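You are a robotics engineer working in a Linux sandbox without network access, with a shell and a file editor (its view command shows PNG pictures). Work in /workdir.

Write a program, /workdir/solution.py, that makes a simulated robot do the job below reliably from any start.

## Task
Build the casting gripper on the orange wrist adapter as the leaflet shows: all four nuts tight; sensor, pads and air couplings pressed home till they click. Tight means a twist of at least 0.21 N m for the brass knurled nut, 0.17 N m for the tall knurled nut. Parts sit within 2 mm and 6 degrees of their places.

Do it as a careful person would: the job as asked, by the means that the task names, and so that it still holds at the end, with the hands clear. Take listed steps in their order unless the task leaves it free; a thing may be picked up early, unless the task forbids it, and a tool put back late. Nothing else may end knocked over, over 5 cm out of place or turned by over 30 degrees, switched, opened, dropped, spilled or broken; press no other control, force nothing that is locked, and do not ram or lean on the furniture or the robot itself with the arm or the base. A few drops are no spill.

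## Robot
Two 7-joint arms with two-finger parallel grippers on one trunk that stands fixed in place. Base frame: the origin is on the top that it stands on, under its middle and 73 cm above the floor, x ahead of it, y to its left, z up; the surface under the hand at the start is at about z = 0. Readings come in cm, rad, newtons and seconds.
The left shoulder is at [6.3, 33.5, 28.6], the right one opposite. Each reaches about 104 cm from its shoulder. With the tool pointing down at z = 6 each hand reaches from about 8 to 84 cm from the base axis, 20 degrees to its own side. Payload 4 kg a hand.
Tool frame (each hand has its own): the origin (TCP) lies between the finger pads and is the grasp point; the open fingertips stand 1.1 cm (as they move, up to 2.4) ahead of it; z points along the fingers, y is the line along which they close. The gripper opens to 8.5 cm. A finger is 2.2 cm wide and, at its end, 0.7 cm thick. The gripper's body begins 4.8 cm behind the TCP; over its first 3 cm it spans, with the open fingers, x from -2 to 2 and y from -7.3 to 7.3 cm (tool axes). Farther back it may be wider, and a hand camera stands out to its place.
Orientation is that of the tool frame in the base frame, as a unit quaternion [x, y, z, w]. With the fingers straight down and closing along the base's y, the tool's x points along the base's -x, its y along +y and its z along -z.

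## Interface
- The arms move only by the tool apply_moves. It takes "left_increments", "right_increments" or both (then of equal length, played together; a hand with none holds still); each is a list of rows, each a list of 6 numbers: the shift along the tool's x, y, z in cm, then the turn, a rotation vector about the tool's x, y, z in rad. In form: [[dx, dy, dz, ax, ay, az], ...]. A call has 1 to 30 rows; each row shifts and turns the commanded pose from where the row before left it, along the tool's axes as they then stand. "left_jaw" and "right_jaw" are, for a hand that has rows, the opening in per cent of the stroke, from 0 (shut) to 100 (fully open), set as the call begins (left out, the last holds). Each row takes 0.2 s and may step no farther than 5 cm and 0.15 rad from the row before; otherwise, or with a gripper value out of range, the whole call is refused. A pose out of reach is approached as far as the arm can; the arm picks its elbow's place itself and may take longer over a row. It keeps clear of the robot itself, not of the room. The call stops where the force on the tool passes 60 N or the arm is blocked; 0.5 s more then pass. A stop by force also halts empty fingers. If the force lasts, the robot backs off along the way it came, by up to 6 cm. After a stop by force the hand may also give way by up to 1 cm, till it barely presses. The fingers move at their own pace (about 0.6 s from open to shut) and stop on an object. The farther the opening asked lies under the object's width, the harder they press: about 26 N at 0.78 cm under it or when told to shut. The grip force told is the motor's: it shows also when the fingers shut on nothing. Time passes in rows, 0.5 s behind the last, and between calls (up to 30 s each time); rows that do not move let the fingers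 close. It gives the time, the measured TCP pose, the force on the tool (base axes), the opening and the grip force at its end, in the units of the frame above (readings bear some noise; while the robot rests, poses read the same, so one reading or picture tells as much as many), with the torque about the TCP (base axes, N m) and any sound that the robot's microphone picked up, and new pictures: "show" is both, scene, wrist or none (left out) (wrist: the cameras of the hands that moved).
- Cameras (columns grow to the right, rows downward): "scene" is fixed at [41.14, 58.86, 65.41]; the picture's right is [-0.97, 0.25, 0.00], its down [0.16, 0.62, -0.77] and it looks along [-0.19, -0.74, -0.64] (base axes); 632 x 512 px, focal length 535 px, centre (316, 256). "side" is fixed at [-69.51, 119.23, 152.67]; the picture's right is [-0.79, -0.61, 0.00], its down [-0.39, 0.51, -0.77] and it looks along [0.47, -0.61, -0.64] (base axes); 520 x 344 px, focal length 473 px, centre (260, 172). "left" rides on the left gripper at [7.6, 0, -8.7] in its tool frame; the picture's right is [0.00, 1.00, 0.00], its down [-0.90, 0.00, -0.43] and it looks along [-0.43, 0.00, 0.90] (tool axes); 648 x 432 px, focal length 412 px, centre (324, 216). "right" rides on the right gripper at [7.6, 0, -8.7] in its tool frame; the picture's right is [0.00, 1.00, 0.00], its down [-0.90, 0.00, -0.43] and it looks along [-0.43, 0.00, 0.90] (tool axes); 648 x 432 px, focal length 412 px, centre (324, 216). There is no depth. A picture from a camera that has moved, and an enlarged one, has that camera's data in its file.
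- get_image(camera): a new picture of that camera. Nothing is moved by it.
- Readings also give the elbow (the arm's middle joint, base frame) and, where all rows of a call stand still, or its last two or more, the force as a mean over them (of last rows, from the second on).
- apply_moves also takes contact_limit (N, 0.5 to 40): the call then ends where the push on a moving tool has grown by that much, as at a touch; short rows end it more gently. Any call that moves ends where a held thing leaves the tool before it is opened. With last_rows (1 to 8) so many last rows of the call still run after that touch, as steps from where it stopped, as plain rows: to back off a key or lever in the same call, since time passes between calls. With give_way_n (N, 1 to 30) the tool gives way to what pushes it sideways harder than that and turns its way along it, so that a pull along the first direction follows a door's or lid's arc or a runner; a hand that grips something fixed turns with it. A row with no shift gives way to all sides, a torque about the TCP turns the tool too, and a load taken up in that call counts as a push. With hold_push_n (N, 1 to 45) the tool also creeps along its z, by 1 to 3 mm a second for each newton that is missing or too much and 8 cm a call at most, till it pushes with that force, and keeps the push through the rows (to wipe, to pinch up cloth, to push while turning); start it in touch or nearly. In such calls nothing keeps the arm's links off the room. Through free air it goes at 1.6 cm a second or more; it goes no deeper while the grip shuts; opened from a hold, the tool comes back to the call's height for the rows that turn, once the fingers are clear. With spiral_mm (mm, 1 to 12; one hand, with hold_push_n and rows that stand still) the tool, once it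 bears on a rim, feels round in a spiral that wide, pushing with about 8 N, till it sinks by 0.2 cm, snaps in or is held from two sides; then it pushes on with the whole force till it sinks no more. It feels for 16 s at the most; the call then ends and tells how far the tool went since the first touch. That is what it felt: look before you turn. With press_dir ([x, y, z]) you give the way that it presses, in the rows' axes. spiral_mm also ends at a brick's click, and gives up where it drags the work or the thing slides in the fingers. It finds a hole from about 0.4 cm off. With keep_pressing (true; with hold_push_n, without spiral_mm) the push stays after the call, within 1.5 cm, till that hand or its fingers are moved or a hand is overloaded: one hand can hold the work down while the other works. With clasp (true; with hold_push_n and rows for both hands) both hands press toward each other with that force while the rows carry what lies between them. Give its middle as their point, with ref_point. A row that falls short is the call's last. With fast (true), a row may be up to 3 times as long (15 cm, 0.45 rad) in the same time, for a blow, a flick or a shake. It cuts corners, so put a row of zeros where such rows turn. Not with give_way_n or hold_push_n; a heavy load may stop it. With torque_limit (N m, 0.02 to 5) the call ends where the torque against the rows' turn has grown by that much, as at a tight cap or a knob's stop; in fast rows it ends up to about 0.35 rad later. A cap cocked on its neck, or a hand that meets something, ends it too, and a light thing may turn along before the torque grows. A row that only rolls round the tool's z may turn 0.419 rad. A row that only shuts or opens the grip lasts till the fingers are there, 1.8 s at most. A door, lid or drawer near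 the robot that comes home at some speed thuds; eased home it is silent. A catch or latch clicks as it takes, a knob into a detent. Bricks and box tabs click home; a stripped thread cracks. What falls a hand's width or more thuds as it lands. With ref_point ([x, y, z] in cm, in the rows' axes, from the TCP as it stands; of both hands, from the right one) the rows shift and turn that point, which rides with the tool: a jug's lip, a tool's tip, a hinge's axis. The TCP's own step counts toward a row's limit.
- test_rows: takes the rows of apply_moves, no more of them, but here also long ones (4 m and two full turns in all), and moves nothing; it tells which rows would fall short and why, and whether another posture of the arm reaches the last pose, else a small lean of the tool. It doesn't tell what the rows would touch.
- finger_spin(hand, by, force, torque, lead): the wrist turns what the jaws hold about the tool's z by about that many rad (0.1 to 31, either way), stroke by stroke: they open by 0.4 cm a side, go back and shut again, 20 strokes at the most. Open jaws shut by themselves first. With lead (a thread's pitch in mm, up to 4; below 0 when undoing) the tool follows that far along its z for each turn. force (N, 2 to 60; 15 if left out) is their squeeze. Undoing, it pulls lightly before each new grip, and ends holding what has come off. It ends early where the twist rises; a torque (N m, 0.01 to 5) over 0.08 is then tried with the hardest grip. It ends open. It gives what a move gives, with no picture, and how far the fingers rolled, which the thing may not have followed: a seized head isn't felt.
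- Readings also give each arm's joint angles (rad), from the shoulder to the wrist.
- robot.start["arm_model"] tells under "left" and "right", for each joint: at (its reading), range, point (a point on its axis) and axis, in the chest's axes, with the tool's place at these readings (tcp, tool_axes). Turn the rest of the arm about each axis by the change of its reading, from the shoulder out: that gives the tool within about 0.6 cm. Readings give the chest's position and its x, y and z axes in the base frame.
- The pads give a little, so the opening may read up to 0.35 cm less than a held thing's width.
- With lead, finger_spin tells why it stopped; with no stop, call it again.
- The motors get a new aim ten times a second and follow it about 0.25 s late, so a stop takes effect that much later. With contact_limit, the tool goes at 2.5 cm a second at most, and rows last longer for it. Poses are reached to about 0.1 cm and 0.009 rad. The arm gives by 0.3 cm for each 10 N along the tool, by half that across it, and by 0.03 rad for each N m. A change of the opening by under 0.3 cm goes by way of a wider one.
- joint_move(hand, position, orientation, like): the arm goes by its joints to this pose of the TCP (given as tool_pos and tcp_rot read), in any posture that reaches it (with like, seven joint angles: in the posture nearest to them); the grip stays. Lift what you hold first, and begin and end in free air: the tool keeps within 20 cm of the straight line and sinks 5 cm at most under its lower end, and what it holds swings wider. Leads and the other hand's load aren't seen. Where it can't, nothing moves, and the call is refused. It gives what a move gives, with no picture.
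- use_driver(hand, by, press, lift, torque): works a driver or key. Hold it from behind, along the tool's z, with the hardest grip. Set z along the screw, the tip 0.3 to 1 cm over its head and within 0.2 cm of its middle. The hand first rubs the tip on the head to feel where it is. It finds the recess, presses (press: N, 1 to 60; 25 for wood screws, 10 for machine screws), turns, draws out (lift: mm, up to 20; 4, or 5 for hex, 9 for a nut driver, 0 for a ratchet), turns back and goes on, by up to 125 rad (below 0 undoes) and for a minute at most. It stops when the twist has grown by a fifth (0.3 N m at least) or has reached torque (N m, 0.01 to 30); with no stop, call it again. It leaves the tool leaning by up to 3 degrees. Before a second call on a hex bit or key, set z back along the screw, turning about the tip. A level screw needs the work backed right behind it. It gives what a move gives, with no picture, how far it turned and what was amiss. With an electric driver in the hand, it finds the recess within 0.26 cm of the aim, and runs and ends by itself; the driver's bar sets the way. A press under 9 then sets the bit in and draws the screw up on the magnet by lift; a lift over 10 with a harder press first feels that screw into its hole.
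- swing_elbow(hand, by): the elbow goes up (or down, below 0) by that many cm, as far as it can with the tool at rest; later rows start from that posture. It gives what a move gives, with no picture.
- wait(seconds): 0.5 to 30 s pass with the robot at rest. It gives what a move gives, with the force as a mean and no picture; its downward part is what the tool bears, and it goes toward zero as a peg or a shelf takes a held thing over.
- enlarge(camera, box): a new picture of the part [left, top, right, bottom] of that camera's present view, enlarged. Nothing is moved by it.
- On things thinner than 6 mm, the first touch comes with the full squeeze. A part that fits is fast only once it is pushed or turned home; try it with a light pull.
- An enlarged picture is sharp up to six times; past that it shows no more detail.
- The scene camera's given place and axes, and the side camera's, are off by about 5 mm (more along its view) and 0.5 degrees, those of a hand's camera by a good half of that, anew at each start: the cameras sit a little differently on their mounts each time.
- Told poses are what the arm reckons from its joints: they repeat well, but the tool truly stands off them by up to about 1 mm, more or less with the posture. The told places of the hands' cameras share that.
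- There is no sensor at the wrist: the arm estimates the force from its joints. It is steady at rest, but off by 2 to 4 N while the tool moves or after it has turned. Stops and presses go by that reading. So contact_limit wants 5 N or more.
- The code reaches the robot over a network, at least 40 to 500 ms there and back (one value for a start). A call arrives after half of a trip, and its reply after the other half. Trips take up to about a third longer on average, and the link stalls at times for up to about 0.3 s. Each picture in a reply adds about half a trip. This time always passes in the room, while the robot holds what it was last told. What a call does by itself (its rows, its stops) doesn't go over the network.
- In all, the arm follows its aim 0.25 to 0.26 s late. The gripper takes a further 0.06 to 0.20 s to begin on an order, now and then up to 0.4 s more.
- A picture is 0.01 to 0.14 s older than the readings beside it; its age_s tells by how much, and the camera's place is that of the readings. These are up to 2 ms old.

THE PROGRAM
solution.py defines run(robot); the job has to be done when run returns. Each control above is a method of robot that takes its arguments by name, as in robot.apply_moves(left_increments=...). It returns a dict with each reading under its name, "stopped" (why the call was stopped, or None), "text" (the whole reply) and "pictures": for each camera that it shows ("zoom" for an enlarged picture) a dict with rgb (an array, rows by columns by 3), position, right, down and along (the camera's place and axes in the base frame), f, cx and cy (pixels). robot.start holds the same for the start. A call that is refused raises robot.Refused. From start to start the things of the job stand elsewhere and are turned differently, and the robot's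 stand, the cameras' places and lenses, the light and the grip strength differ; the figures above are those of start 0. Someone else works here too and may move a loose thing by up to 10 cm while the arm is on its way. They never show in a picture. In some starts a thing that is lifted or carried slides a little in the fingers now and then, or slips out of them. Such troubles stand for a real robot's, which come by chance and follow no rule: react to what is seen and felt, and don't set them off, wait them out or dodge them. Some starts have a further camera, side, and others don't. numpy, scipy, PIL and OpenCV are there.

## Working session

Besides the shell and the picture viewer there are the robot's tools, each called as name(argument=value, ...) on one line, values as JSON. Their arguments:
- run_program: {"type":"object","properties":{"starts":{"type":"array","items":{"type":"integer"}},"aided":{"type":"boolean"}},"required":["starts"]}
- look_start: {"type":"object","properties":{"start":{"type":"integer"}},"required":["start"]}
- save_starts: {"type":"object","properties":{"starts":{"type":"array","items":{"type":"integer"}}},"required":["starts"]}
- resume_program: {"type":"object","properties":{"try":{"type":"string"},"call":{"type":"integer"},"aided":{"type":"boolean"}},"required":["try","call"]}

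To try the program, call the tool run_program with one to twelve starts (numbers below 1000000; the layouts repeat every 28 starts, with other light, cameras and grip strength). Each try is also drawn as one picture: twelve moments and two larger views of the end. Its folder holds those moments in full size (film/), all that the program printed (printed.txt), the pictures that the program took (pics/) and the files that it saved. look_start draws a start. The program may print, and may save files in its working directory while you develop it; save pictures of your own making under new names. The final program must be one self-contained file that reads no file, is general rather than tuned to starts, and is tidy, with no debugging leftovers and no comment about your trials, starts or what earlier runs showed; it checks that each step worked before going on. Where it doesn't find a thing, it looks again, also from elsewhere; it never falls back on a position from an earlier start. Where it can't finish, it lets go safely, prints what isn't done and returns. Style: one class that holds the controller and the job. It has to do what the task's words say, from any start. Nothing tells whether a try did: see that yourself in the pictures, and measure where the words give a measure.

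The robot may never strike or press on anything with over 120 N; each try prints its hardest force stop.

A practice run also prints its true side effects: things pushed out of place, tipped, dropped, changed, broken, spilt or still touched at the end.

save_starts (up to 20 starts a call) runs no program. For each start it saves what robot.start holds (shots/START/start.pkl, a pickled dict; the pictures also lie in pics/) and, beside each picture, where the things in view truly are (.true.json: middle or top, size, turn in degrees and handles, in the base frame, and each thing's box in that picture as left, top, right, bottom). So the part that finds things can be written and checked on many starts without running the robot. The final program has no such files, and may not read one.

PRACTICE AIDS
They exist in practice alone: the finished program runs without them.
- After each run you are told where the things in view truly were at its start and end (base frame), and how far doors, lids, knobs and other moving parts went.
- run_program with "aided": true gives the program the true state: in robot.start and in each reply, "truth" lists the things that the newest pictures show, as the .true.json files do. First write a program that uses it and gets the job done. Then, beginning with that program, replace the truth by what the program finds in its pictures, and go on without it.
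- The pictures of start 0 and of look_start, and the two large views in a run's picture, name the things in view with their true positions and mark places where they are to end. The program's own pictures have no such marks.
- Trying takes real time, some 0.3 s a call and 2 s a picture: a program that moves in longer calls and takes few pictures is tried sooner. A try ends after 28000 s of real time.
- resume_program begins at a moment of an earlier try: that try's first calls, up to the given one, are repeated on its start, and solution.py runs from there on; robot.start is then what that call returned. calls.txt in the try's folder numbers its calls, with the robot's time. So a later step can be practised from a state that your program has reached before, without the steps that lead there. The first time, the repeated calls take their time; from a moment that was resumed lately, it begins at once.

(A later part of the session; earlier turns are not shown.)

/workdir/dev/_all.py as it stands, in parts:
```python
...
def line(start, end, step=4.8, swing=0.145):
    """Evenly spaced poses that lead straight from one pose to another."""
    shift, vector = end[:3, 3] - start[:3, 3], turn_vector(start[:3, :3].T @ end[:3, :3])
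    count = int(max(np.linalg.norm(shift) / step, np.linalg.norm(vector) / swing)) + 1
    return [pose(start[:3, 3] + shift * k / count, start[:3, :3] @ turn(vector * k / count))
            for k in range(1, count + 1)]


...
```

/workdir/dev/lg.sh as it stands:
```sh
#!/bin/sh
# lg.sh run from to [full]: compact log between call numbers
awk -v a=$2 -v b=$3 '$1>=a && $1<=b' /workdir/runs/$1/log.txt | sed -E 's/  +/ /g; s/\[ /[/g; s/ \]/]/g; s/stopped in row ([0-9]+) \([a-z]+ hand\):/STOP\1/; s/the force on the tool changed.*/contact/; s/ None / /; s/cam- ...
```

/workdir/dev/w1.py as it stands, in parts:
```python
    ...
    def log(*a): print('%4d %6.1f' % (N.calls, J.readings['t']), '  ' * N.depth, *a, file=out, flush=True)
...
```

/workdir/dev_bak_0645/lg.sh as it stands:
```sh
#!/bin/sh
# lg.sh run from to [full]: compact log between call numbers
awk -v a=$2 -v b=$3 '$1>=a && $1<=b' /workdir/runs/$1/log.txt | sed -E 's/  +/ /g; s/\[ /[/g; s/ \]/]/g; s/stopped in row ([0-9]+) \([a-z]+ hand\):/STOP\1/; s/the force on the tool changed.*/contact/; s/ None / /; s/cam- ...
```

run_program(starts=[146,103,43,147], aided=true)

```text
start 146: the program ran to its end; ended at 442 s after 239 calls; force stops 0; side effects: gr body is still touched; picture: runs/021_start146/film.png
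truly, at the start (base frame, cm): centring ring middle [37.3, -22.6, 0.6], turned 123.0 degrees; gripper body middle [22.5, -48.7, 3.2], turned -11.0 degrees; gripper finger middle [18.6, -64.8, 2.2], turned -131.0 degrees; gripper finger middle [22.4, -38.5, 2.2], turned 35.0 degrees; part sensor middle [21.2, -23.4, 1.4], turned 118.0 degrees; blue air coupling middle [13.5, -0.4, 1.7], turned -140.0 degrees; red air coupling middle [19.2, -28.4, 1.7], turned 174.0 degrees; brass knurled nut middle [35.8, -73.5, 1.0], turned -167.0 degrees; brass knurled nut middle [19.1, -72.9, 1.0], turned 46.0 degrees; tall knurled nut middle [30.3, -67.6, 3.4], turned 53.0 degrees; tall knurled nut middle [37.5, -66.0, 3.4], turned -156.0 degrees; nylon finger pad middle [41.9, -10.5, 2.6], turned -74.0 degrees; nylon finger pad middle [24.7, 5.2, 1.1], turned -144.0 degrees; parts board middle [35.6, -7.6, 0.8], turned -89.0 degrees; parts board middle [33.8, -63.5, 0.8], turned -90.0 degrees; knurled pump nut middle [37.3, 12.5, 2.8], turned 90.0 degrees
truly, at the end (base frame, cm): centring ring middle [35.8, -38.0, 5.2], turned 109.0 degrees; gripper body middle [36.0, -38.2, 13.8], turned 90.0 degrees; gripper finger middle [18.6, -64.8, 2.2], turned -131.0 degrees; gripper finger middle [46.0, -20.9, 2.2], turned 118.0 degrees; part sensor middle [21.2, -23.4, 1.4], turned 118.0 degrees; blue air coupling middle [13.5, -0.4, 1.7], turned -140.0 degrees; red air coupling middle [19.2, -28.4, 1.7], turned 174.0 degrees; brass knurled nut middle [35.8, -73.5, 1.0], turned -167.0 degrees; brass knurled nut middle [19.1, -72.9, 1.0], turned 46.0 degrees; tall knurled nut middle [30.3, -67.6, 3.4], turned 53.0 degrees; tall knurled nut middle [37.5, -66.0, 3.4], turned -156.0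 degrees; nylon finger pad middle [41.9, -10.5, 2.6], turned -74.0 degrees; nylon finger pad middle [24.7, 5.2, 1.1], turned -144.0 degrees; leaflet middle [61.0, -45.8, 13.3], turned -87.0 degrees; parts board middle [33.8, -63.5, 0.8], turned -90.0 degrees; pump flange middle [35.1, 21.0, 2.4], turned -90.0 degrees
lf.fit_part(plan.hand, step)
    ~~~~~~~~~~~~~^^^^^^^^^^^^^^^^^
  File "solution.py", line 2358, in fit_part
    G['trials'](s, hand, step, log, versus, NAMES)
    ~~~~~~~~~~~^^^^^^^^^^^^^^^^^^^^^^^^^^^^^^^^^^^
  File "solution.py", line 2441, in trials
    raise KeyboardInterrupt
KeyboardInterrupt

t 442 calls 239 cpu 48

start 103: the program ran to its end; ended at 511 s after 271 calls; force stops 0; side effects: gr body is still touched; picture: runs/021_start103/film.png
truly, at the start (base frame, cm): centring ring middle [39.7, -11.1, 0.6], turned -74.0 degrees; gripper body middle [10.4, -52.4, 3.2], turned -127.0 degrees; gripper finger middle [32.4, -85.5, 2.2], turned -120.0 degrees; gripper finger middle [28.1, -62.1, 2.2], turned 87.0 degrees; part sensor middle [44.6, -36.1, 1.4], turned -111.0 degrees; blue air coupling middle [19.5, -34.1, 1.7], turned 13.0 degrees; red air coupling middle [9.0, -25.6, 1.7], turned 67.0 degrees; brass knurled nut middle [43.7, -58.0, 1.0], turned -64.0 degrees; brass knurled nut middle [19.4, -70.2, 1.3], turned 92.0 degrees; tall knurled nut middle [47.3, -74.8, 1.0], turned -173.0 degrees; tall knurled nut middle [7.5, -79.3, 1.0], turned -79.0 degrees; nylon finger pad middle [19.5, -22.6, 1.1], turned 152.0 degrees; nylon finger pad middle [40.5, -33.8, 1.1], turned 31.0 degrees; leaflet middle [59.9, -57.3, 13.3], turned -90.0 degrees; parts board middle [33.8, -73.5, 0.8], turned -90.0 degrees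; pump rotor middle [43.8, 4.0, 3.7], turned 90.0 degrees
truly, at the end (base frame, cm): centring ring middle [35.8, -48.0, 5.2], turned 122.0 degrees; gripper body middle [35.8, -47.9, 14.0], turned 90.0 degrees; gripper finger middle [32.4, -85.5, 2.2], turned -120.0 degrees; gripper finger middle [28.1, -62.1, 2.2], turned 87.0 degrees; part sensor middle [44.6, -36.1, 1.4], turned -111.0 degrees; blue air coupling middle [19.5, -34.1, 1.7], turned 13.0 degrees; brass knurled nut middle [43.7, -58.0, 1.0], turned -64.0 degrees; brass knurled nut middle [19.4, -70.2, 1.3], turned 92.0 degrees; tall knurled nut middle [47.3, -74.8, 1.0], turned -173.0 degrees; tall knurled nut middle [7.5, -79.3, 1.0], turned -79.0 degrees; nylon finger pad middle [19.5, -22.6, 1.1], turned 152.0 degrees; nylon finger pad middle [40.5, -33.8, 1.1], turned 31.0 degrees; leaflet middle [59.9, -57.3, 13.3], turned -90.0 degrees; parts board middle [33.8, -22.5, 0.8], turned -90.0 degrees; parts board middle [33.8, -73.5, 0.8], turned -90.0 degrees; pump liner middle [43.8, 12.0, 2.4], turned 90.0 degrees
lf.fit_part(plan.hand, step)
    ~~~~~~~~~~~~~^^^^^^^^^^^^^^^^^
  File "solution.py", line 2358, in fit_part
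    G['trials'](s, hand, step, log, versus, NAMES)
    ~~~~~~~~~~~^^^^^^^^^^^^^^^^^^^^^^^^^^^^^^^^^^^
  File "solution.py", line 2441, in trials
    raise KeyboardInterrupt
KeyboardInterrupt

t 511 calls 271 cpu 59

start 43: the program ran to its end; ended at 589 s after 265 calls; force stops 0; side effects: gr body is still touched; picture: runs/021_start43/film.png
truly, at the start (base frame, cm): centring ring middle [28.3, -14.5, 0.6], turned -155.0 degrees; gripper body middle [23.3, -53.5, 3.2], turned -85.0 degrees; gripper finger middle [42.3, -64.7, 2.2], turned 93.0 degrees; gripper finger middle [18.4, -70.8, 2.2], turned 151.0 degrees; part sensor middle [54.2, -28.8, 1.4], turned 110.0 degrees; blue air coupling middle [25.6, -36.4, 1.7], turned -135.0 degrees; red air coupling middle [13.9, -27.9, 1.7], turned -169.0 degrees; brass knurled nut middle [16.4, -59.5, 1.0], turned 134.0 degrees; brass knurled nut middle [45.4, -72.1, 2.5], turned 174.0 degrees; tall knurled nut middle [16.5, -88.2, 1.0], turned 20.0 degrees; tall knurled nut middle [45.6, -56.1, 1.9], turned 98.0 degrees; nylon finger pad middle [14.7, -21.2, 1.1], turned 77.0 degrees; nylon finger pad middle [30.7, -40.7, 1.1], turned -68.0 degrees; leaflet middle [58.8, -55.1, 13.3], turned -90.0 degrees; knurled pump nut middle [37.3, -2.5, 2.8], turned 90.0 degrees; knurled pump nut middle [31.3, -2.5, 2.8], turned 90.0 degrees
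truly, at the end (base frame, cm): centring ring middle [35.8, -53.0, 5.2], turned -10.0 degrees; gripper body middle [35.8, -52.7, 14.1], turned 90.0 degrees; gripper finger middle [15.9, -77.9, 2.2], turned 0.0 degrees; gripper finger middle [18.4, -70.8, 2.2], turned 151.0 degrees; part sensor middle [54.2, -28.8, 1.4], turned 110.0 degrees; blue air coupling middle [25.6, -36.4, 1.7], turned -135.0 degrees; red air coupling middle [13.9, -27.9, 1.7], turned -169.0 degrees; brass knurled nut middle [16.4, -59.5, 1.0], turned 134.0 degrees; brass knurled nut middle [45.4, -72.1, 2.5], turned 174.0 degrees; tall knurled nut middle [16.5, -88.2, 1.0], turned 20.0 degrees; tall knurled nut middle [45.6, -56.1, 1.9], turned 98.0 degrees; nylon finger pad middle [14.7, -21.2, 1.1], turned 77.0 degrees; nylon finger pad middle [9.7, -15.0, 1.1], turned -91.0 degrees; valve spring middle [23.8, 3.5, 2.9], turned 90.0 degrees; pump flange middle [35.2, 6.0, 2.4], turned -90.0 degrees; knurled pump nut middle [31.3, -2.5, 2.8], turned 90.0 degrees
Setback: the ring slipped out of the right hand.
lf.fit_part(plan.hand, step)
    ~~~~~~~~~~~~~^^^^^^^^^^^^^^^^^
  File "solution.py", line 2358, in fit_part
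    G['trials'](s, hand, step, log, versus, NAMES)
    ~~~~~~~~~~~^^^^^^^^^^^^^^^^^^^^^^^^^^^^^^^^^^^
  File "solution.py", line 2441, in trials
    raise KeyboardInterrupt
KeyboardInterrupt

t 588 calls 265 cpu 58

start 147: the program ran to its end; ended at 575 s after 303 calls; force stops 0; side effects: gr body is still touched; picture: runs/021_start147/film.png
truly, at the start (base frame, cm): centring ring middle [47.3, -11.2, 0.6], turned 125.0 degrees; gripper body middle [16.5, -50.8, 3.2], turned 163.0 degrees; gripper finger middle [39.6, -57.2, 3.1], turned 63.0 degrees; gripper finger middle [48.2, -73.8, 2.0], turned 165.0 degrees; part sensor middle [9.6, -7.7, 1.4], turned -99.0 degrees; blue air coupling middle [42.3, -24.7, 1.7], turned -56.0 degrees; red air coupling middle [39.1, 1.5, 1.7], turned 1.0 degrees; brass knurled nut middle [19.8, -33.6, 1.0], turned -131.0 degrees; brass knurled nut middle [14.6, -63.9, 1.0], turned -83.0 degrees; tall knurled nut middle [44.4, -47.8, 1.9], turned 66.0 degrees; tall knurled nut middle [19.3, -70.5, 1.9], turned 93.0 degrees; nylon finger pad middle [29.6, 0.6, 1.1], turned 153.0 degrees; nylon finger pad middle [44.6, -41.1, 1.1], turned -178.0 degrees; leaflet middle [59.5, -36.3, 13.3], turned -94.0 degrees; parts board middle [33.8, -12.5, 0.8], turned -90.0 degrees; knurled pump nut middle [37.3, 12.5, 2.8], turned 90.0 degrees
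truly, at the end (base frame, cm): centring ring middle [35.8, -38.0, 5.5], turned -15.0 degrees; gripper body middle [35.8, -37.8, 14.0], turned -90.0 degrees; gripper finger middle [39.6, -57.2, 3.1], turned 63.0 degrees; gripper finger middle [48.2, -73.8, 2.0], turned 165.0 degrees; part sensor middle [9.6, -7.7, 1.4], turned -99.0 degrees; blue air coupling middle [42.3, -24.7, 1.7], turned -56.0 degrees; red air coupling middle [39.1, 1.5, 1.7], turned 1.0 degrees; brass knurled nut middle [19.8, -33.6, 1.0], turned -131.0 degrees; brass knurled nut middle [14.6, -63.9, 1.0], turned -83.0 degrees; tall knurled nut middle [44.4, -47.8, 1.9], turned 66.0 degrees; tall knurled nut middle [19.3, -70.5, 1.9], turned 93.0 degrees; nylon finger pad middle [29.6, 0.6, 1.1], turned 153.0 degrees; nylon finger pad middle [30.9, -81.0, 1.1], turned 127.0 degrees; leaflet middle [59.5, -36.3, 13.3], turned -94.0 degrees; parts board middle [33.8, -12.5, 0.8], turned -90.0 degrees; pump flange middle [35.1, 21.0, 2.4], turned -90.0 degrees
Setback: the ring does not go into its seat.
lf.fit_part(plan.hand, step)
    ~~~~~~~~~~~~~^^^^^^^^^^^^^^^^^
  File "solution.py", line 2358, in fit_part
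    G['trials'](s, hand, step, log, versus, NAMES)
    ~~~~~~~~~~~^^^^^^^^^^^^^^^^^^^^^^^^^^^^^^^^^^^
  File "solution.py", line 2441, in trials
    raise KeyboardInterrupt
KeyboardInterrupt

t 575 calls 303 cpu 46
```

```bash
cd /workdir; for s in 146 103 43 147; do echo == $s; grep TRIAL runs/021_start$s/log.txt | sed -E 's/  +/ /g; s/\[ /[/g; s/ \]/]/g; s/TRIAL //' | cut -d' ' -f4- | cut -c1-190 | awk '{ if ($0 ~ /light|rock|ramp|push|missed/) print; else n++ } END {print "plain ok:", n}'; done
```

```text
== 146
off [0. -0.] top [0.01 -0.03 1.05] [1. -0. -4.] low [0.02 -0.03 0.65] [-1. 0. 4.] light [0. -0.03 0.63] c T3 [35.8, -38.0, 5.3] g T1 [35.8, -38.0, 9.0]
off [0. -0.] top [0.04 -0.01 1.04] [0. 1. -7.] low [0.04 -0.05 0.65] [-1. -2. 3.] rock [0.04 -0. 0.65] c T1 [35.8, -38.0, 5.2] g T0 [35.9, -38.0, 9.0]
off [-0.15 -0.13] top [-0.07 -0.09 1.02] [2. -2. -5.] low [-0.03 -0.09 0.64] [-0. 0. 2.] ramp [-0.06 -0.06 0.37] c T0 [35.8, -38.0, 5.2] g T1 [35.7, -38.0, 8.8]
off [-0.1 -0.17] top [0.02 -0.11 0.92] [-0. 8. -7.] low [0.04 -0.13 0.54] [-3. 7. -0.] push [0.06 -0.13 0.08] c T0 [35.8, -38.0, 5.2] g T0 [35.9, -38.0, 8.4]
plain ok: 36
== 103
off [0. -0.] top [-0.01 -0.08 1.01] [1. 1. -5.] low [0.01 -0.09 0.73] [-3. 1. 7.] light [0.01 0.01 0.72] c T3 [35.8, -48.0, 5.3] g T0 [35.8, -48.0, 9.0]
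off [0.1 0.] top [0.05 0.01 0.93] [-1. -0. -1.] low [0.03 -0.05 0.7] [-4. 0. 10.] rock [0.03 -0.05 0.67] c T1 [35.8, -48.0, 5.2] g T1 [35.9, -48.1, 9.0]
off [0.18 0.1] top [0.04 -0.01 0.92] [-3. 0. -3.] low [0.03 0.01 0.69] [-7. 0. 6.] ramp [0.04 -0.01 0.68] c T2 [35.8, -48.0, 5.3] g T2 [35.9, -48.0, 9.0]
off [0. -0.] top [0.04 -0.06 0.92] [-1. 0. -2.] low [0.05 -0.08 0.69] [-3. 0. 10.] push [0.04 -0.13 0.48] c T1 [35.8, -48.0, 5.2] g T2 [35.9, -48.1, 9.0]
off [0. 0.] top [-0.03 0.02 0.96] [1. -0. -4.] low [-0.03 -0.02 0.63] [-3. -1. 5.] light [-0. 0.02 0.59] c T3 [35.8, -48.0, 5.3] g T1 [35.8, -47.9, 9.0]
off [0.02 0.1] top [-0.01 0.06 0.9] [0. -3. -5.] low [-0.02 0.05 0.6] [1. -2. 3.] rock [-0.01 0.06 0.6] c T1 [35.8, -48.0, 5.2] g T1 [35.8, -47.9, 9.0]
off [0.06 0.19] top [-0. 0.07 0.85] [2. -5. -6.] low [-0. 0.06 0.59] [0. -5. 1.] ramp [-0.01 0.06 0.59] c T1 [35.8, -48.0, 5.2] g T1 [35.8, -47.9, 9.0]
off [-0. 0.] top [-0.03 0.07 0.98] [1. 0. -7.] low [0. 0.05 0.59] [-2. 1. -0.] push [0.01 0.03 0.54] c T1 [35.8, -48.0, 5.2] g T1 [35.9, -48.0, 9.0]
off [-0.04 0.09] top [-0. 0.06 1.05] [-1. -4. -4.] low [-0.02 0.06 0.6] [-4. -2. 2.] light [-0.02 0.05 0.6] c T1 [35.8, -48.0, 5.2] g T0 [35.8, -47.9, 9.0]
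off [-0.07 -0.19] top [-0. -0.03 0.98] [-3. 0. -6.] low [-0.01 -0.06 0.62] [-2. 2. 0.] rock [-0.01 -0.07 0.62] c T0 [35.8, -48.0, 5.2] g T1 [35.8, -48.1, 9.1]
off [-0. 0.] top [0. 0.02 1.06] [-4. -1. -4.] low [-0. -0. 0.61] [-4. -2. -0.] ramp [-0. 0.01 0.61] c T0 [35.8, -48.0, 5.2] g T0 [35.8, -48.0, 9.1]
off [-0.09 0.04] top [-0.01 0.04 1.09] [-2. -3. -6.] low [-0. 0.06 0.62] [-3. -2. 1.] push [0. 0.07 0.58] c T1 [35.8, -48.0, 5.2] g T0 [35.9, -47.9, 9.0]
off [-0.17 -0.1] top [-0.02 -0.05 1.15] [0. 0. -5.] low [-0.01 -0.02 0.62] [-0. 0. -4.] light [0. 0.04 0.54] c T0 [35.8, -48.0, 5.2] g T1 [35.8, -48.0, 9.0]
off [-0. 0.] top [0.01 0.05 1.06] [-5. -1. -8.] low [0.02 0.06 0.55] [-2. -1. -6.] rock [0.01 0.06 0.57] c T0 [35.8, -48.0, 5.2] g T1 [35.8, -48.0, 9.0]
off [-0.1 0.03] top [-0.02 0.04 0.93] [0. -4. -8.] low [-0.01 0.04 0.52] [-1. -3. -6.] ramp [-0.03 0.05 0.44] c T0 [35.8, -48.0, 5.2] g T1 [35.8, -47.9, 8.8]
off [0. -0.] top [-0.02 0.03 1.07] [-0. -0. -8.] low [-0.01 0.04 0.69] [-2. -1. -1.] push [0.01 0.02 0.63] c T1 [35.8, -48.0, 5.2] g T2 [35.9, -47.9, 9.0]
off [-0.06 0.08] top [-0.01 0.02 1.01] [0. -7. -7.] low [0. 0.04 0.65] [-3. -5. -3.] light [-0.01 0.04 0.64] c T1 [35.8, -48.0, 5.2] g T1 [35.8, -47.9, 9.1]
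off [0.08 -0.19] top [0.02 -0.04 1.09] [-2. -0. -7.] low [-0.01 -0.04 0.67] [-6. 1. -1.] rock [-0.02 -0.05 0.67] c T0 [35.8, -48.0, 5.2] g T1 [35.8, -48.1, 9.1]
off [-0. 0.] top [0.02 0.01 1.07] [-4. 0. -9.] low [0. 0.03 0.66] [-3. -3. -3.] ramp [0. 0.03 0.67] c T0 [35.8, -48.0, 5.2] g T1 [35.8, -47.9, 9.1]
off [-0. 0.] top [-0.08 0.01 1.05] [0. -1. -6.] low [-0.05 0.01 0.65] [-2. -2. 3.] push [-0.03 -0.01 0.61] c T2 [35.8, -48.0, 5.2] g T1 [35.9, -47.9, 9.0]
off [-0.13 -0.15] top [-0.11 -0.1 1.06] [-0. 0. -7.] low [-0.11 -0.09 0.67] [1. -2. 2.] light [-0.13 -0.04 0.46] c T0 [35.8, -48.0, 5.2] g T1 [35.7, -48.0, 8.8]
off [-0. 0.] top [-0.05 0.01 1.07] [2. -3. -7.] low [-0.02 0.02 0.64] [-1. -3. -2.] rock [-0.02 0.02 0.64] c T1 [35.8, -48.0, 5.2] g T1 [35.8, -47.9, 9.0]
off [-0.1 0.01] top [-0.12 0.02 0.98] [0. -6. -8.] low [-0.08 0.01 0.52] [-1. -5. -7.] ramp [-0.04 0.02 0.5] c T0 [35.8, -48.0, 5.2] g T1 [35.8, -47.9, 8.9]
off [0.04 0.19] top [-0.05 0.04 1.01] [0. -10. -8.] low [-0.02 0.03 0.68] [-1. -5. -3.] push [-0.01 0.03 0.63] c T1 [35.8, -48.0, 5.2] g T2 [35.9, -47.9, 9.0]
off [0. -0.] top [-0.07 0.06 1.12] [2. -5. -8.] low [-0.02 0.04 0.68] [-0. -4. -2.] light [-0.03 0.05 0.67] c T1 [35.8, -48.0, 5.2] g T1 [35.8, -47.9, 9.0]
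off [0.07 -0.07] top [-0.02 0.05 1.16] [-1. -3. -7.] low [-0. 0.05 0.69] [-1. -3. -2.] rock [-0.01 0.03 0.58] c T0 [35.8, -48.0, 5.2] g T1 [35.8, -47.9, 9.0]
off [-0.07 0.19] top [-0.02 0.05 1.1] [0. -10. -8.] low [-0.02 0.06 0.69] [-2. -5. -2.] ramp [-0.02 0.06 0.73] c T0 [35.8, -48.0, 5.2] g T2 [35.8, -47.9, 9.1]
off [-0. 0.] top [-0.03 0.04 1.14] [1. -6. -7.] low [-0.03 0.07 0.69] [-2. -4. -6.] push [-0.02 0.06 0.1] c T0 [35.8, -48.0, 5.2] g T0 [35.8, -47.9, 8.4]
plain ok: 12
== 43
off [-0.04 0.09] top [-0.01 0.04 1.03] [-0. -0. -6.] low [-0.01 -0.04 0.71] [-1. -0. 4.] light [-0.04 -0.01 0.7] c T175 [35.8, -53.0, 5.3] g T0 [35.8, -53.0, 9.0]
off [0. 0.] top [0.01 -0.02 0.97] [-1. -0. -6.] low [0.02 -0.02 0.69] [-2. 1. 5.] rock [0.01 0. 0.66] c T176 [35.8, -53.0, 5.3] g T1 [35.8, -53.0, 9.0]
off [0.04 0.09] top [0.04 0.04 0.95] [-0. -2. -7.] low [0.01 0.03 0.67] [-2. -0. 5.] ramp [0.01 0.02 0.36] c T180 [35.8, -53.0, 5.2] g T1 [35.9, -53.0, 8.7]
off [0.15 -0.13] top [0.02 -0.08 0.83] [-3. 5. -7.] low [0.03 -0.09 0.67] [-6. 6. 5.] push [0.03 -0.11 0.63] c T178 [35.8, -53.0, 5.3] g T2 [35.9, -53.1, 9.0]
off [0. 0.] top [0.02 -0.04 0.9] [-0. -0. -6.] low [0.03 -0.07 0.66] [-1. 0. 5.] light [0.03 -0.03 0.65] c T177 [35.8, -53.0, 5.3] g T1 [35.9, -53.0, 9.0]
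off [0. 0.] top [-0.01 0.02 1.] [-1. -2. -5.] low [-0.01 0.01 0.67] [-3. -2. 5.] rock [-0. 0.01 0.67] c T179 [35.8, -53.0, 5.2] g T1 [35.8, -53.0, 9.0]
off [0.1 0.01] top [0.01 0.01 0.81] [-4. -2. -6.] low [0.01 0.01 0.68] [-6. -1. 5.] ramp [0.01 -0. 0.68] c T179 [35.8, -53.0, 5.2] g T0 [35.8, -53.0, 9.0]
off [0.16 0.12] top [0.02 0.01 0.76] [-3. -3. -8.] low [0.01 0.01 0.69] [-6. -1. 7.] push [0.01 -0. 0.66] c T178 [35.8, -53.0, 5.3] g T0 [35.9, -52.9, 9.0]
off [0. 0.] top [0.03 0.01 0.87] [-2. 0. -7.] low [0.01 -0.09 0.68] [-4. -1. 6.] light [0.02 -0.07 0.68] c T179 [35.8, -53.0, 5.2] g T1 [35.8, -53.0, 9.0]
off [0. 0.1] top [0.02 -0. 0.8] [-3. -2. -7.] low [0. 0.01 0.67] [-4. -1. 6.] rock [0. 0. 0.65] c T179 [35.8, -53.0, 5.2] g T1 [35.9, -53.0, 9.0]
off [0. 0.] top [-0. -0.07 0.79] [-2. 0. -7.] low [-0.01 -0.11 0.65] [-5. 3. 7.] ramp [0. -0.1 0.24] c T180 [35.8, -53.0, 5.2] g T1 [35.8, -53.1, 8.6]
studs missed [0.1 0.01 2.03]
plain ok: 19
== 147
off [0.1 0.01] top [-0.01 -0.02 0.9] [-0. 4. -8.] low [0.04 -0.01 0.61] [-1. 4. 4.] light [0.03 -0. 0.6] c T2 [35.8, -38.0, 5.3] g T1 [35.9, -38.0, 9.0]
off [-0.2 -0.04] top [-0.1 -0.01 0.82] [0. 6. -7.] low [-0.01 -0.02 0.61] [-1. 7. 6.] rock [-0.02 -0.02 0.6] c T4 [35.9, -38.0, 5.3] g T1 [35.8, -38.1, 9.0]
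off [0.16 0.11] top [0.06 0.04 0.87] [-1. -0. -6.] low [0.05 0.09 0.57] [-4. -1. 4.] ramp [0.05 0.05 0.26] c T0 [35.8, -38.0, 5.2] g T1 [35.9, -38.0, 8.7]
off [0. 0.] top [-0.06 0. 0.91] [2. 1. -6.] low [-0. -0. 0.59] [1. 2. 5.] push [-0.08 -0.02 -0.04] c T0 [35.8, -38.0, 5.2] g T0 [35.8, -38.0, 8.4]
off [0.1 0.] top [0.02 -0.03 0.86] [-0. 1. -6.] low [0.05 -0.02 0.59] [-1. -0. 6.] light [-0. 0.03 0.57] c T4 [35.8, -38.0, 5.3] g T0 [35.8, -38.0, 9.0]
off [-0.13 0.15] top [-0.07 0.08 0.79] [2. -1. -8.] low [-0.06 0.08 0.56] [1. -2. 6.] rock [-0.06 0.11 0.57] c T2 [35.8, -38.0, 5.3] g T1 [35.7, -37.9, 9.0]
off [-0. -0.] top [-0.04 -0.02 0.7] [0. 0. -8.] low [-0.04 0.05 0.57] [-2. 1. 6.] ramp [-0.05 0.09 0.53] c T15 [35.8, -37.9, 5.5] g T0 [35.8, -38.0, 9.0]
off [-0.06 -0.08] top [-0.07 -0.01 0.64] [4. 2. -8.] low [-0.06 0.02 0.54] [1. 3. 7.] push [-0.06 0.01 0.5] c T16 [35.8, -38.0, 5.5] g T1 [35.7, -38.1, 8.9]
off [-0. 0.] top [-0.03 -0.02 1.01] [1. 1. -6.] low [0.01 -0.01 0.56] [2. 2. -2.] light [-0.04 0.05 0.48] c T14 [35.9, -38.0, 5.5] g T0 [35.8, -38.0, 8.9]
off [-0. 0.] top [-0.08 0.05 1.08] [1. 0. -6.] low [0.04 0.06 0.56] [1. 0. -1.] rock [0.02 0.09 0.47] c T15 [35.8, -38.0, 5.5] g T1 [35.8, -37.9, 8.9]
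off [-0.09 -0.18] top [-0.02 -0.03 1.11] [1. 2. -5.] low [-0.09 -0.01 0.57] [1. 2. -1.] ramp [-0.08 0.01 0.57] c T15 [35.8, -38.0, 5.5] g T0 [35.8, -38.0, 9.0]
off [0.03 0.1] top [-0.04 0.09 1.07] [1. -3. -7.] low [0. 0.09 0.53] [0. -4. -6.] push [0.03 0.07 0.45] c T15 [35.9, -38.0, 5.5] g T1 [35.9, -37.9, 8.9]
off [-0.15 0.13] top [-0.09 0.1 1.12] [2. -5. -6.] low [-0.08 0.07 0.59] [0. -4. -3.] light [-0.09 0.1 0.54] c T15 [35.8, -38.0, 5.5] g T1 [35.7, -37.9, 9.0]
off [-0. 0.] top [-0.04 0.1 1.12] [-1. 0. -6.] low [0.02 0.12 0.55] [-1. 1. -4.] rock [0.02 0.13 0.52] c T15 [35.8, -38.0, 5.5] g T1 [35.8, -37.9, 8.9]
plain ok: 26
```

```bash
cd /workdir; cat > /tmp/b.py <<'EOF'
import re,numpy as np,cv2
im=np.full((900,900,3),255,np.uint8)
for i,s in enumerate((146,103,43,147)):
    ox,oy=225+450*(i%2),225+450*(i//2); cv2.putText(im,str(s),(ox-200,oy-190),0,.8,(0,0,0),2)
    cv2.line(im,(ox-200,oy),(ox+200,oy),(200,200,200)); cv2.line(im,(ox,oy-200),(ox,oy+200),(200,200,200)); cv2.circle(im,(ox,oy),100,(200,200,200))
    seq=''
    for l in open('runs/021_start%d/log.txt'%s):
        if 'in hand change' in l or 'TRIAL studs' in l: seq+=' |'
        if 'TRIAL off' not in l: continue
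        v=[np.array(x.split(),float) for x in re.findall(r'\[([-0-9. e]+)\]',l)[:6]]
        ok=v[3][2]<=.52; seq+='o' if ok else 'X'
        p=lambda a:(int(ox+1000*a[0]),int(oy-1000*a[1]))
        cv2.arrowedLine(im,p(v[3]),p(v[3][:2]-v[4][:2]*0.004),(0,160,0) if ok else (255,0,0),1)
        cv2.circle(im,p(v[3]),4,(0,160,0) if ok else (255,0,0),-1)
    print(s,seq)
cv2.imwrite('pics/b.png',im[...,::-1])
EOF
python3 /tmp/b.py; for s in 146 103 43 147; do grep -E "in hand change|> take plan\(\w+ body" runs/021_start$s/log.txt | tail -5 | sed -E 's/  +/ /g' | cut -c1-170; done; dev/lg.sh 021_start147 60 170 | grep -v " look " | tail -60 | cut -c1-170
```

```text
146  | | | |XooXoXoooo |oooooooooo |oooooooooo |ooooooooXo
103  | |XXXXoooooo |XXXXXXXXXX |ooooooXXXX |XoXXoXXXXX
43  | | | | |oXoXXoooXX |XXXXXoXooo |oooooooooo | |
147  | | | | | | | |ooooXoooXo |oooooooooo |ooXXXXXXoo |XooXoXoXXX
 110 231.5 > take plan(right body@[ 22.51 -48.59 3.2 ] T0 s123.7 c9 g0.67 tool [ 22.84 -48.66 3.33]/[165.7 -11.2] open 5.8 place None)
 118 251.1 in hand change [ 0.01 -0.02 0. ] [ 0.28 -0.53 -0.19] agree [40.6 60.2] est-true [-0.01 0.04 0.03] tilt 0.5 true 0 yaw -0.1 true 90.0
 152 312.8 in hand change [0.02 0. 0. ] [ 0.15 -0.36 0.06] agree [38.9 60.2] est-true [-0.02 0.04 -0.03] tilt 0.5 true 0 yaw -0.1 true 90.0
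 181 355.3 in hand change [ 0.07 -0. 0.03] [ 0.09 -1.22 -0.08] agree [35.2 60.6] est-true [ 0.04 0.1 -0.02] tilt 1.3 true 1 yaw -0.0 true 90.0
 210 398.0 in hand change [-0. 0.01 0.05] [ 0.2 -1.26 -0.03] agree [38.6 62.1] est-true [ 0.01 0.03 -0.04] tilt 1.4 true 1 yaw -0.2 true 90.0
 97 192.6 > take plan(right body@[ 10.4 -52.47 3.2 ] T0 s114.3 c13 g0.67 tool [ 10.2 -52.74 3.33]/[ 165.7 -126.9] open 5.8 place None)
 106 212.7 in hand change [0.01 0. 0.01] [ 0.51 -0.53 -0.01] agree [35.2 57.2] est-true [ 0.04 -0.01 -0.01] tilt 0.8 true 0 yaw -0.4 true 89.0
 140 270.8 in hand change [-0.09 0. -0.09] [ 0.38 3.53 -0.22] agree [30.6 54.4] est-true [ 0.07 -0.05 -0.08] tilt 3.5 true 3 yaw 0.1 true 90.0
 188 363.4 in hand change [-0.03 -0. -0. ] [0.04 0.11 0. ] agree [31.9 58.1] est-true [ 0.05 -0.01 -0.04] tilt 0.5 true 1 yaw -0.1 true 90.0
 227 429.8 in hand change [-0.04 -0.01 0. ] [-0.32 -0.11 -0.06] agree [34.8 58.2] est-true [ 0.02 -0.09 -0.05] tilt 0.3 true 1 yaw 0.0 true 90.0
 147 356.7 > take plan(right body@[ 9.87 -60. 3.21] T0 s50.8 c10 g0.67 tool [ 9.87 -60.34 3.33]/[165.7 -90. ] open 5.8 place None)
 155 375.4 in hand change [-0.03 -0.01 0.01] [ 0.38 -0.51 0.01] agree [31.6 60.4] no truth
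 194 452.2 in hand change [-0.03 0. 0.01] [ 0.28 0.92 -0.11] agree [35.9 64.3] est-true [ 0.09 -0.07 -0.03] tilt 1.1 true 2 yaw 0.1 true 90.0
 233 534.0 in hand change [-0.02 -0. 0.01] [0.04 0.22 0.02] agree [37.6 64.3] est-true [ 0.08 -0.02 -0.03] tilt 0.1 true 1 yaw 0.2 true 90.0
 259 577.3 in hand change [0. 0.01 0.84] [-0.28 0.49 -0.14] agree [33.6 70.9] est-true [ 0.09 -0.28 -0.1 ] tilt 0.5 true 1 yaw 0.4 true 90.0
 155 317.9 > take plan(right body@[ 16.56 -50.78 3.2 ] T0 s134.0 c12 g0.67 tool [ 16.88 -50.88 3.33]/[165.7 162.9] open 5.8 place None)
 165 337.2 in hand change [-0. -0. 0.04] [-0.01 -0.62 -0.07] agree [38.3 54.8] est-true [ 0. 0.07 -0.08] tilt 0.7 true 0 yaw 0.1 true -90.0
 198 390.9 in hand change [-0. -0. 0.02] [-0.19 -0.54 -0.1 ] agree [37.2 54.7] est-true [ 0.03 0.08 -0.07] tilt 0.5 true 0 yaw 0.2 true -90.0
 227 431.9 in hand change [ 0.01 0. -0. ] [ 0. -0.35 -0.05] agree [37.1 55.2] est-true [ 0.01 0.08 -0.09] tilt 0.4 true 0 yaw 0.2 true -90.0
 265 500.7 in hand change [ 0.04 -0.01 -0. ] [-0.26 -1.19 0.06] agree [38.3 56.2] est-true [-0. 0.14 -0.13] tilt 1.0 true 0 yaw 0.1 true -90.0
 117 247.0 off [-0.05 -0.06 0.47]
 118 248.3 play r 7 {cl'7'} at [35.72 -38.01 7.69] F [0 0 1] w 2.49 STOP
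 118 248.3 off [-0.04 -0.03 0.47]
 118 248.3 < work_in False 
 121 251.8 in hand change [0. 0. -0.] [-0.08 -0.38 0.] agree [18.7 27.] est-true [0.06 0.05 -0.02] tilt 0.5 true 0 yaw -150.0 true -25.0
 122 254.7 play r 9 {cl'15'} at [35.93 -37.8 8.12] F [0 1 0] w 2.49 
 123 255.6 play r 1 {cl'15'} at [35.87 -37.98 8.25] F [0 0 0] w 2.49 
 124 256.4 play r 1 {cl'15'} at [35.7 -37.94 8.24] F [0 0 0] w 2.49 
 125 257.3 play r 1 {cl'15'} at [35.85 -37.99 8.23] F [0 0 0] w 2.49 
 125 257.3 > work_in right . [35.86 -37.94 4.59]/[0.1 -150.]
 125 257.3 off [0.08 -0.02 1.02]
 127 264.6 off [-0.06 -0.07 0.46]
 128 266.2 play r 7 {cl'7'} at [35.77 -38.02 7.68] F [0 -1 1] w 2.49 STOP
 128 266.2 off [-0.01 -0.04 0.47]
 128 266.2 < work_in False 
 129 268.9 ! insert the ring does not go into its seat
 129 268.9 ! advance the ring does not go into its seat
 129 268.9 > recover
 129 268.9 > put_aside right
 129 268.9 > put_down right [45.82 3.1 0.]/[0. -30.]
 131 276.3 play r 14 {cl'12'} at [45.99 3.27 3.21] F [0 0 0] w 2.49 
 131 276.3 off [0.12 0.21 0.59]
 132 278.9 play r 8 {cl'5'} at [45.99 3.3 2.66] F [0 0 -1] w 2.49 STOP
 132 278.9 off [0.12 0.24 0.04]
 134 281.4 > advance step0:ring
 134 281.4 < plan_for plan(right ring@[45.82 3.1 0.62] T0 s8.9 c16 g0.32 tool [45.82 3.1 2.69]/[180. -30.] open 3.9 place None) 
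 136 282.4 moved [0.28,0.00] ring@[45.98 3.33 0.62] T0 s13.0 est-true [0.08 0.03 0.02] tilt 0.0 true 0 yaw -30.0 true 96.0
 137 283.7 play r 1 {cl'15'} at [46.07 3.57 10.19] F [0 0 0] w 3.87 
 138 284.5 play r 1 {cl'15'} at [46.03 3.36 10.18] F [1 -1 0] w 3.87 
 139 288.2 play r 2 {cl'9'} at [45.98 3.32 2.74] F [-1 1 0] w 3.87 
 141 293.2 play r 9 {cl'20'} at [46.04 3.58 10.17] F [0 -1 0] w 2.49 
 143 296.9 in hand change [0.04 -0. 0.] [0. -0.25 0.] agree [18.4 27.2] est-true [0. 0.07 0.03] tilt 0.1 true 0 yaw -149.9 true -24.0
 144 299.7 play r 9 {cl'15'} at [36. -37.68 8.36] F [-1 0 0] w 2.49 
 145 300.6 play r 1 {cl'15'} at [35.89 -37.97 8.28] F [0 0 -1] w 2.49 
 145 300.6 > work_in right . [35.84 -37.96 4.57]/[0.1 -150.]
 145 300.6 off [0.02 -0.03 0.99]
 147 307.9 off [-0.04 -0.04 0.38]
 148 309.4 play r 6 {cl'7'} at [35.82 -37.97 7.67] F [0 0 1] w 2.49 STOP
 148 309.4 off [-0.05 -0.03 0.38]
 148 309.4 < work_in True 
 149 310.4 > press_home right step0:ring [35.8 -37.99 4.6]/[0. -149.9]
 151 312.9 play r 1 0 {cl'15'} at [35.93 -37.74 9.35] F [0 0 0] w 0.0 
 152 313.7 play r 1 0 {cl'15'} at [35.82 -37.94 9.38] F [0 0 0] w 0.0 
 153 316.2 play r 16 {cl'12'} at [35.89 -37.98 8.33] F [1 0 1] w 0.0 STOP
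 153 316.2 < press_home True 
 155 317.9 seen-seat True est-true [0.06 0.09 0.02] tilt 0.0 true 0 yaw -149.9 true -23.0 [0. 0. 0.]
 155 317.9 > advance step1:body
 155 317.9 < plan_for plan(right body@[16.56 -50.78 3.2] T0 s134.0 c12 g0.67 tool [16.88 -50.88 3.33]/[165.7 162.9] open 5.8 place None) 
 157 322.2 swing_elbow [-0.4 0.3 0.5 2.3 -0. 0.7 -2.5] sag 0.4
 158 322.2 moved [0.04,0.00] body@[16.52 -50.79 3.2] T0 s69.3 est-true [0.02 0.01 0.] tilt 0.0 true 0 yaw -107.1 true 163.0
 159 323.6 play r 1 {cl'15'} at [18.87 -51.17 10.86] F [0 0 0] w 5.83 
 160 324.5 play r 1 {cl'15'} at [18.68 -51.41 10.86] F [1 1 -1] w 5.83 
 161 328.3 play r 2 {cl'9'} at [16.78 -50.9 3.37] F [1 -1 1] w 5.83 
 163 333.7 play r 9 {cl'20'} at [16.98 -50.63 10.86] F [0 -1 -9] w 4.4 
 165 337.2 in hand change [-0. -0. 0.04] [-0.01 -0.62 -0.07] agree [38.3 54.8] est-true [0. 0.07 -0.08] tilt 0.7 true 0 yaw 0.1 true -90.0
 166 340.4 play r 9 {cl'15'} at [36.05 -37.32 11.02] F [-2 2 -4] w 4.4 
 167 341.3 play r 1 {cl'15'} at [35.76 -37.58 11.06] F [0 0 -5] w 4.4 
 168 342.2 play r 1 {cl'15'} at [35.89 -37.57 11.] F [1 -1 -7] w 4.4 
 169 343.1 play r 1 {cl'15'} at [35.77 -37.67 11.07] F [0 0 -6] w 4.4 
 170 345.3 play r 8 {cl'14'} at [35.81 -37.61 9.54] F [-1 0 -6] w 4.4 
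```

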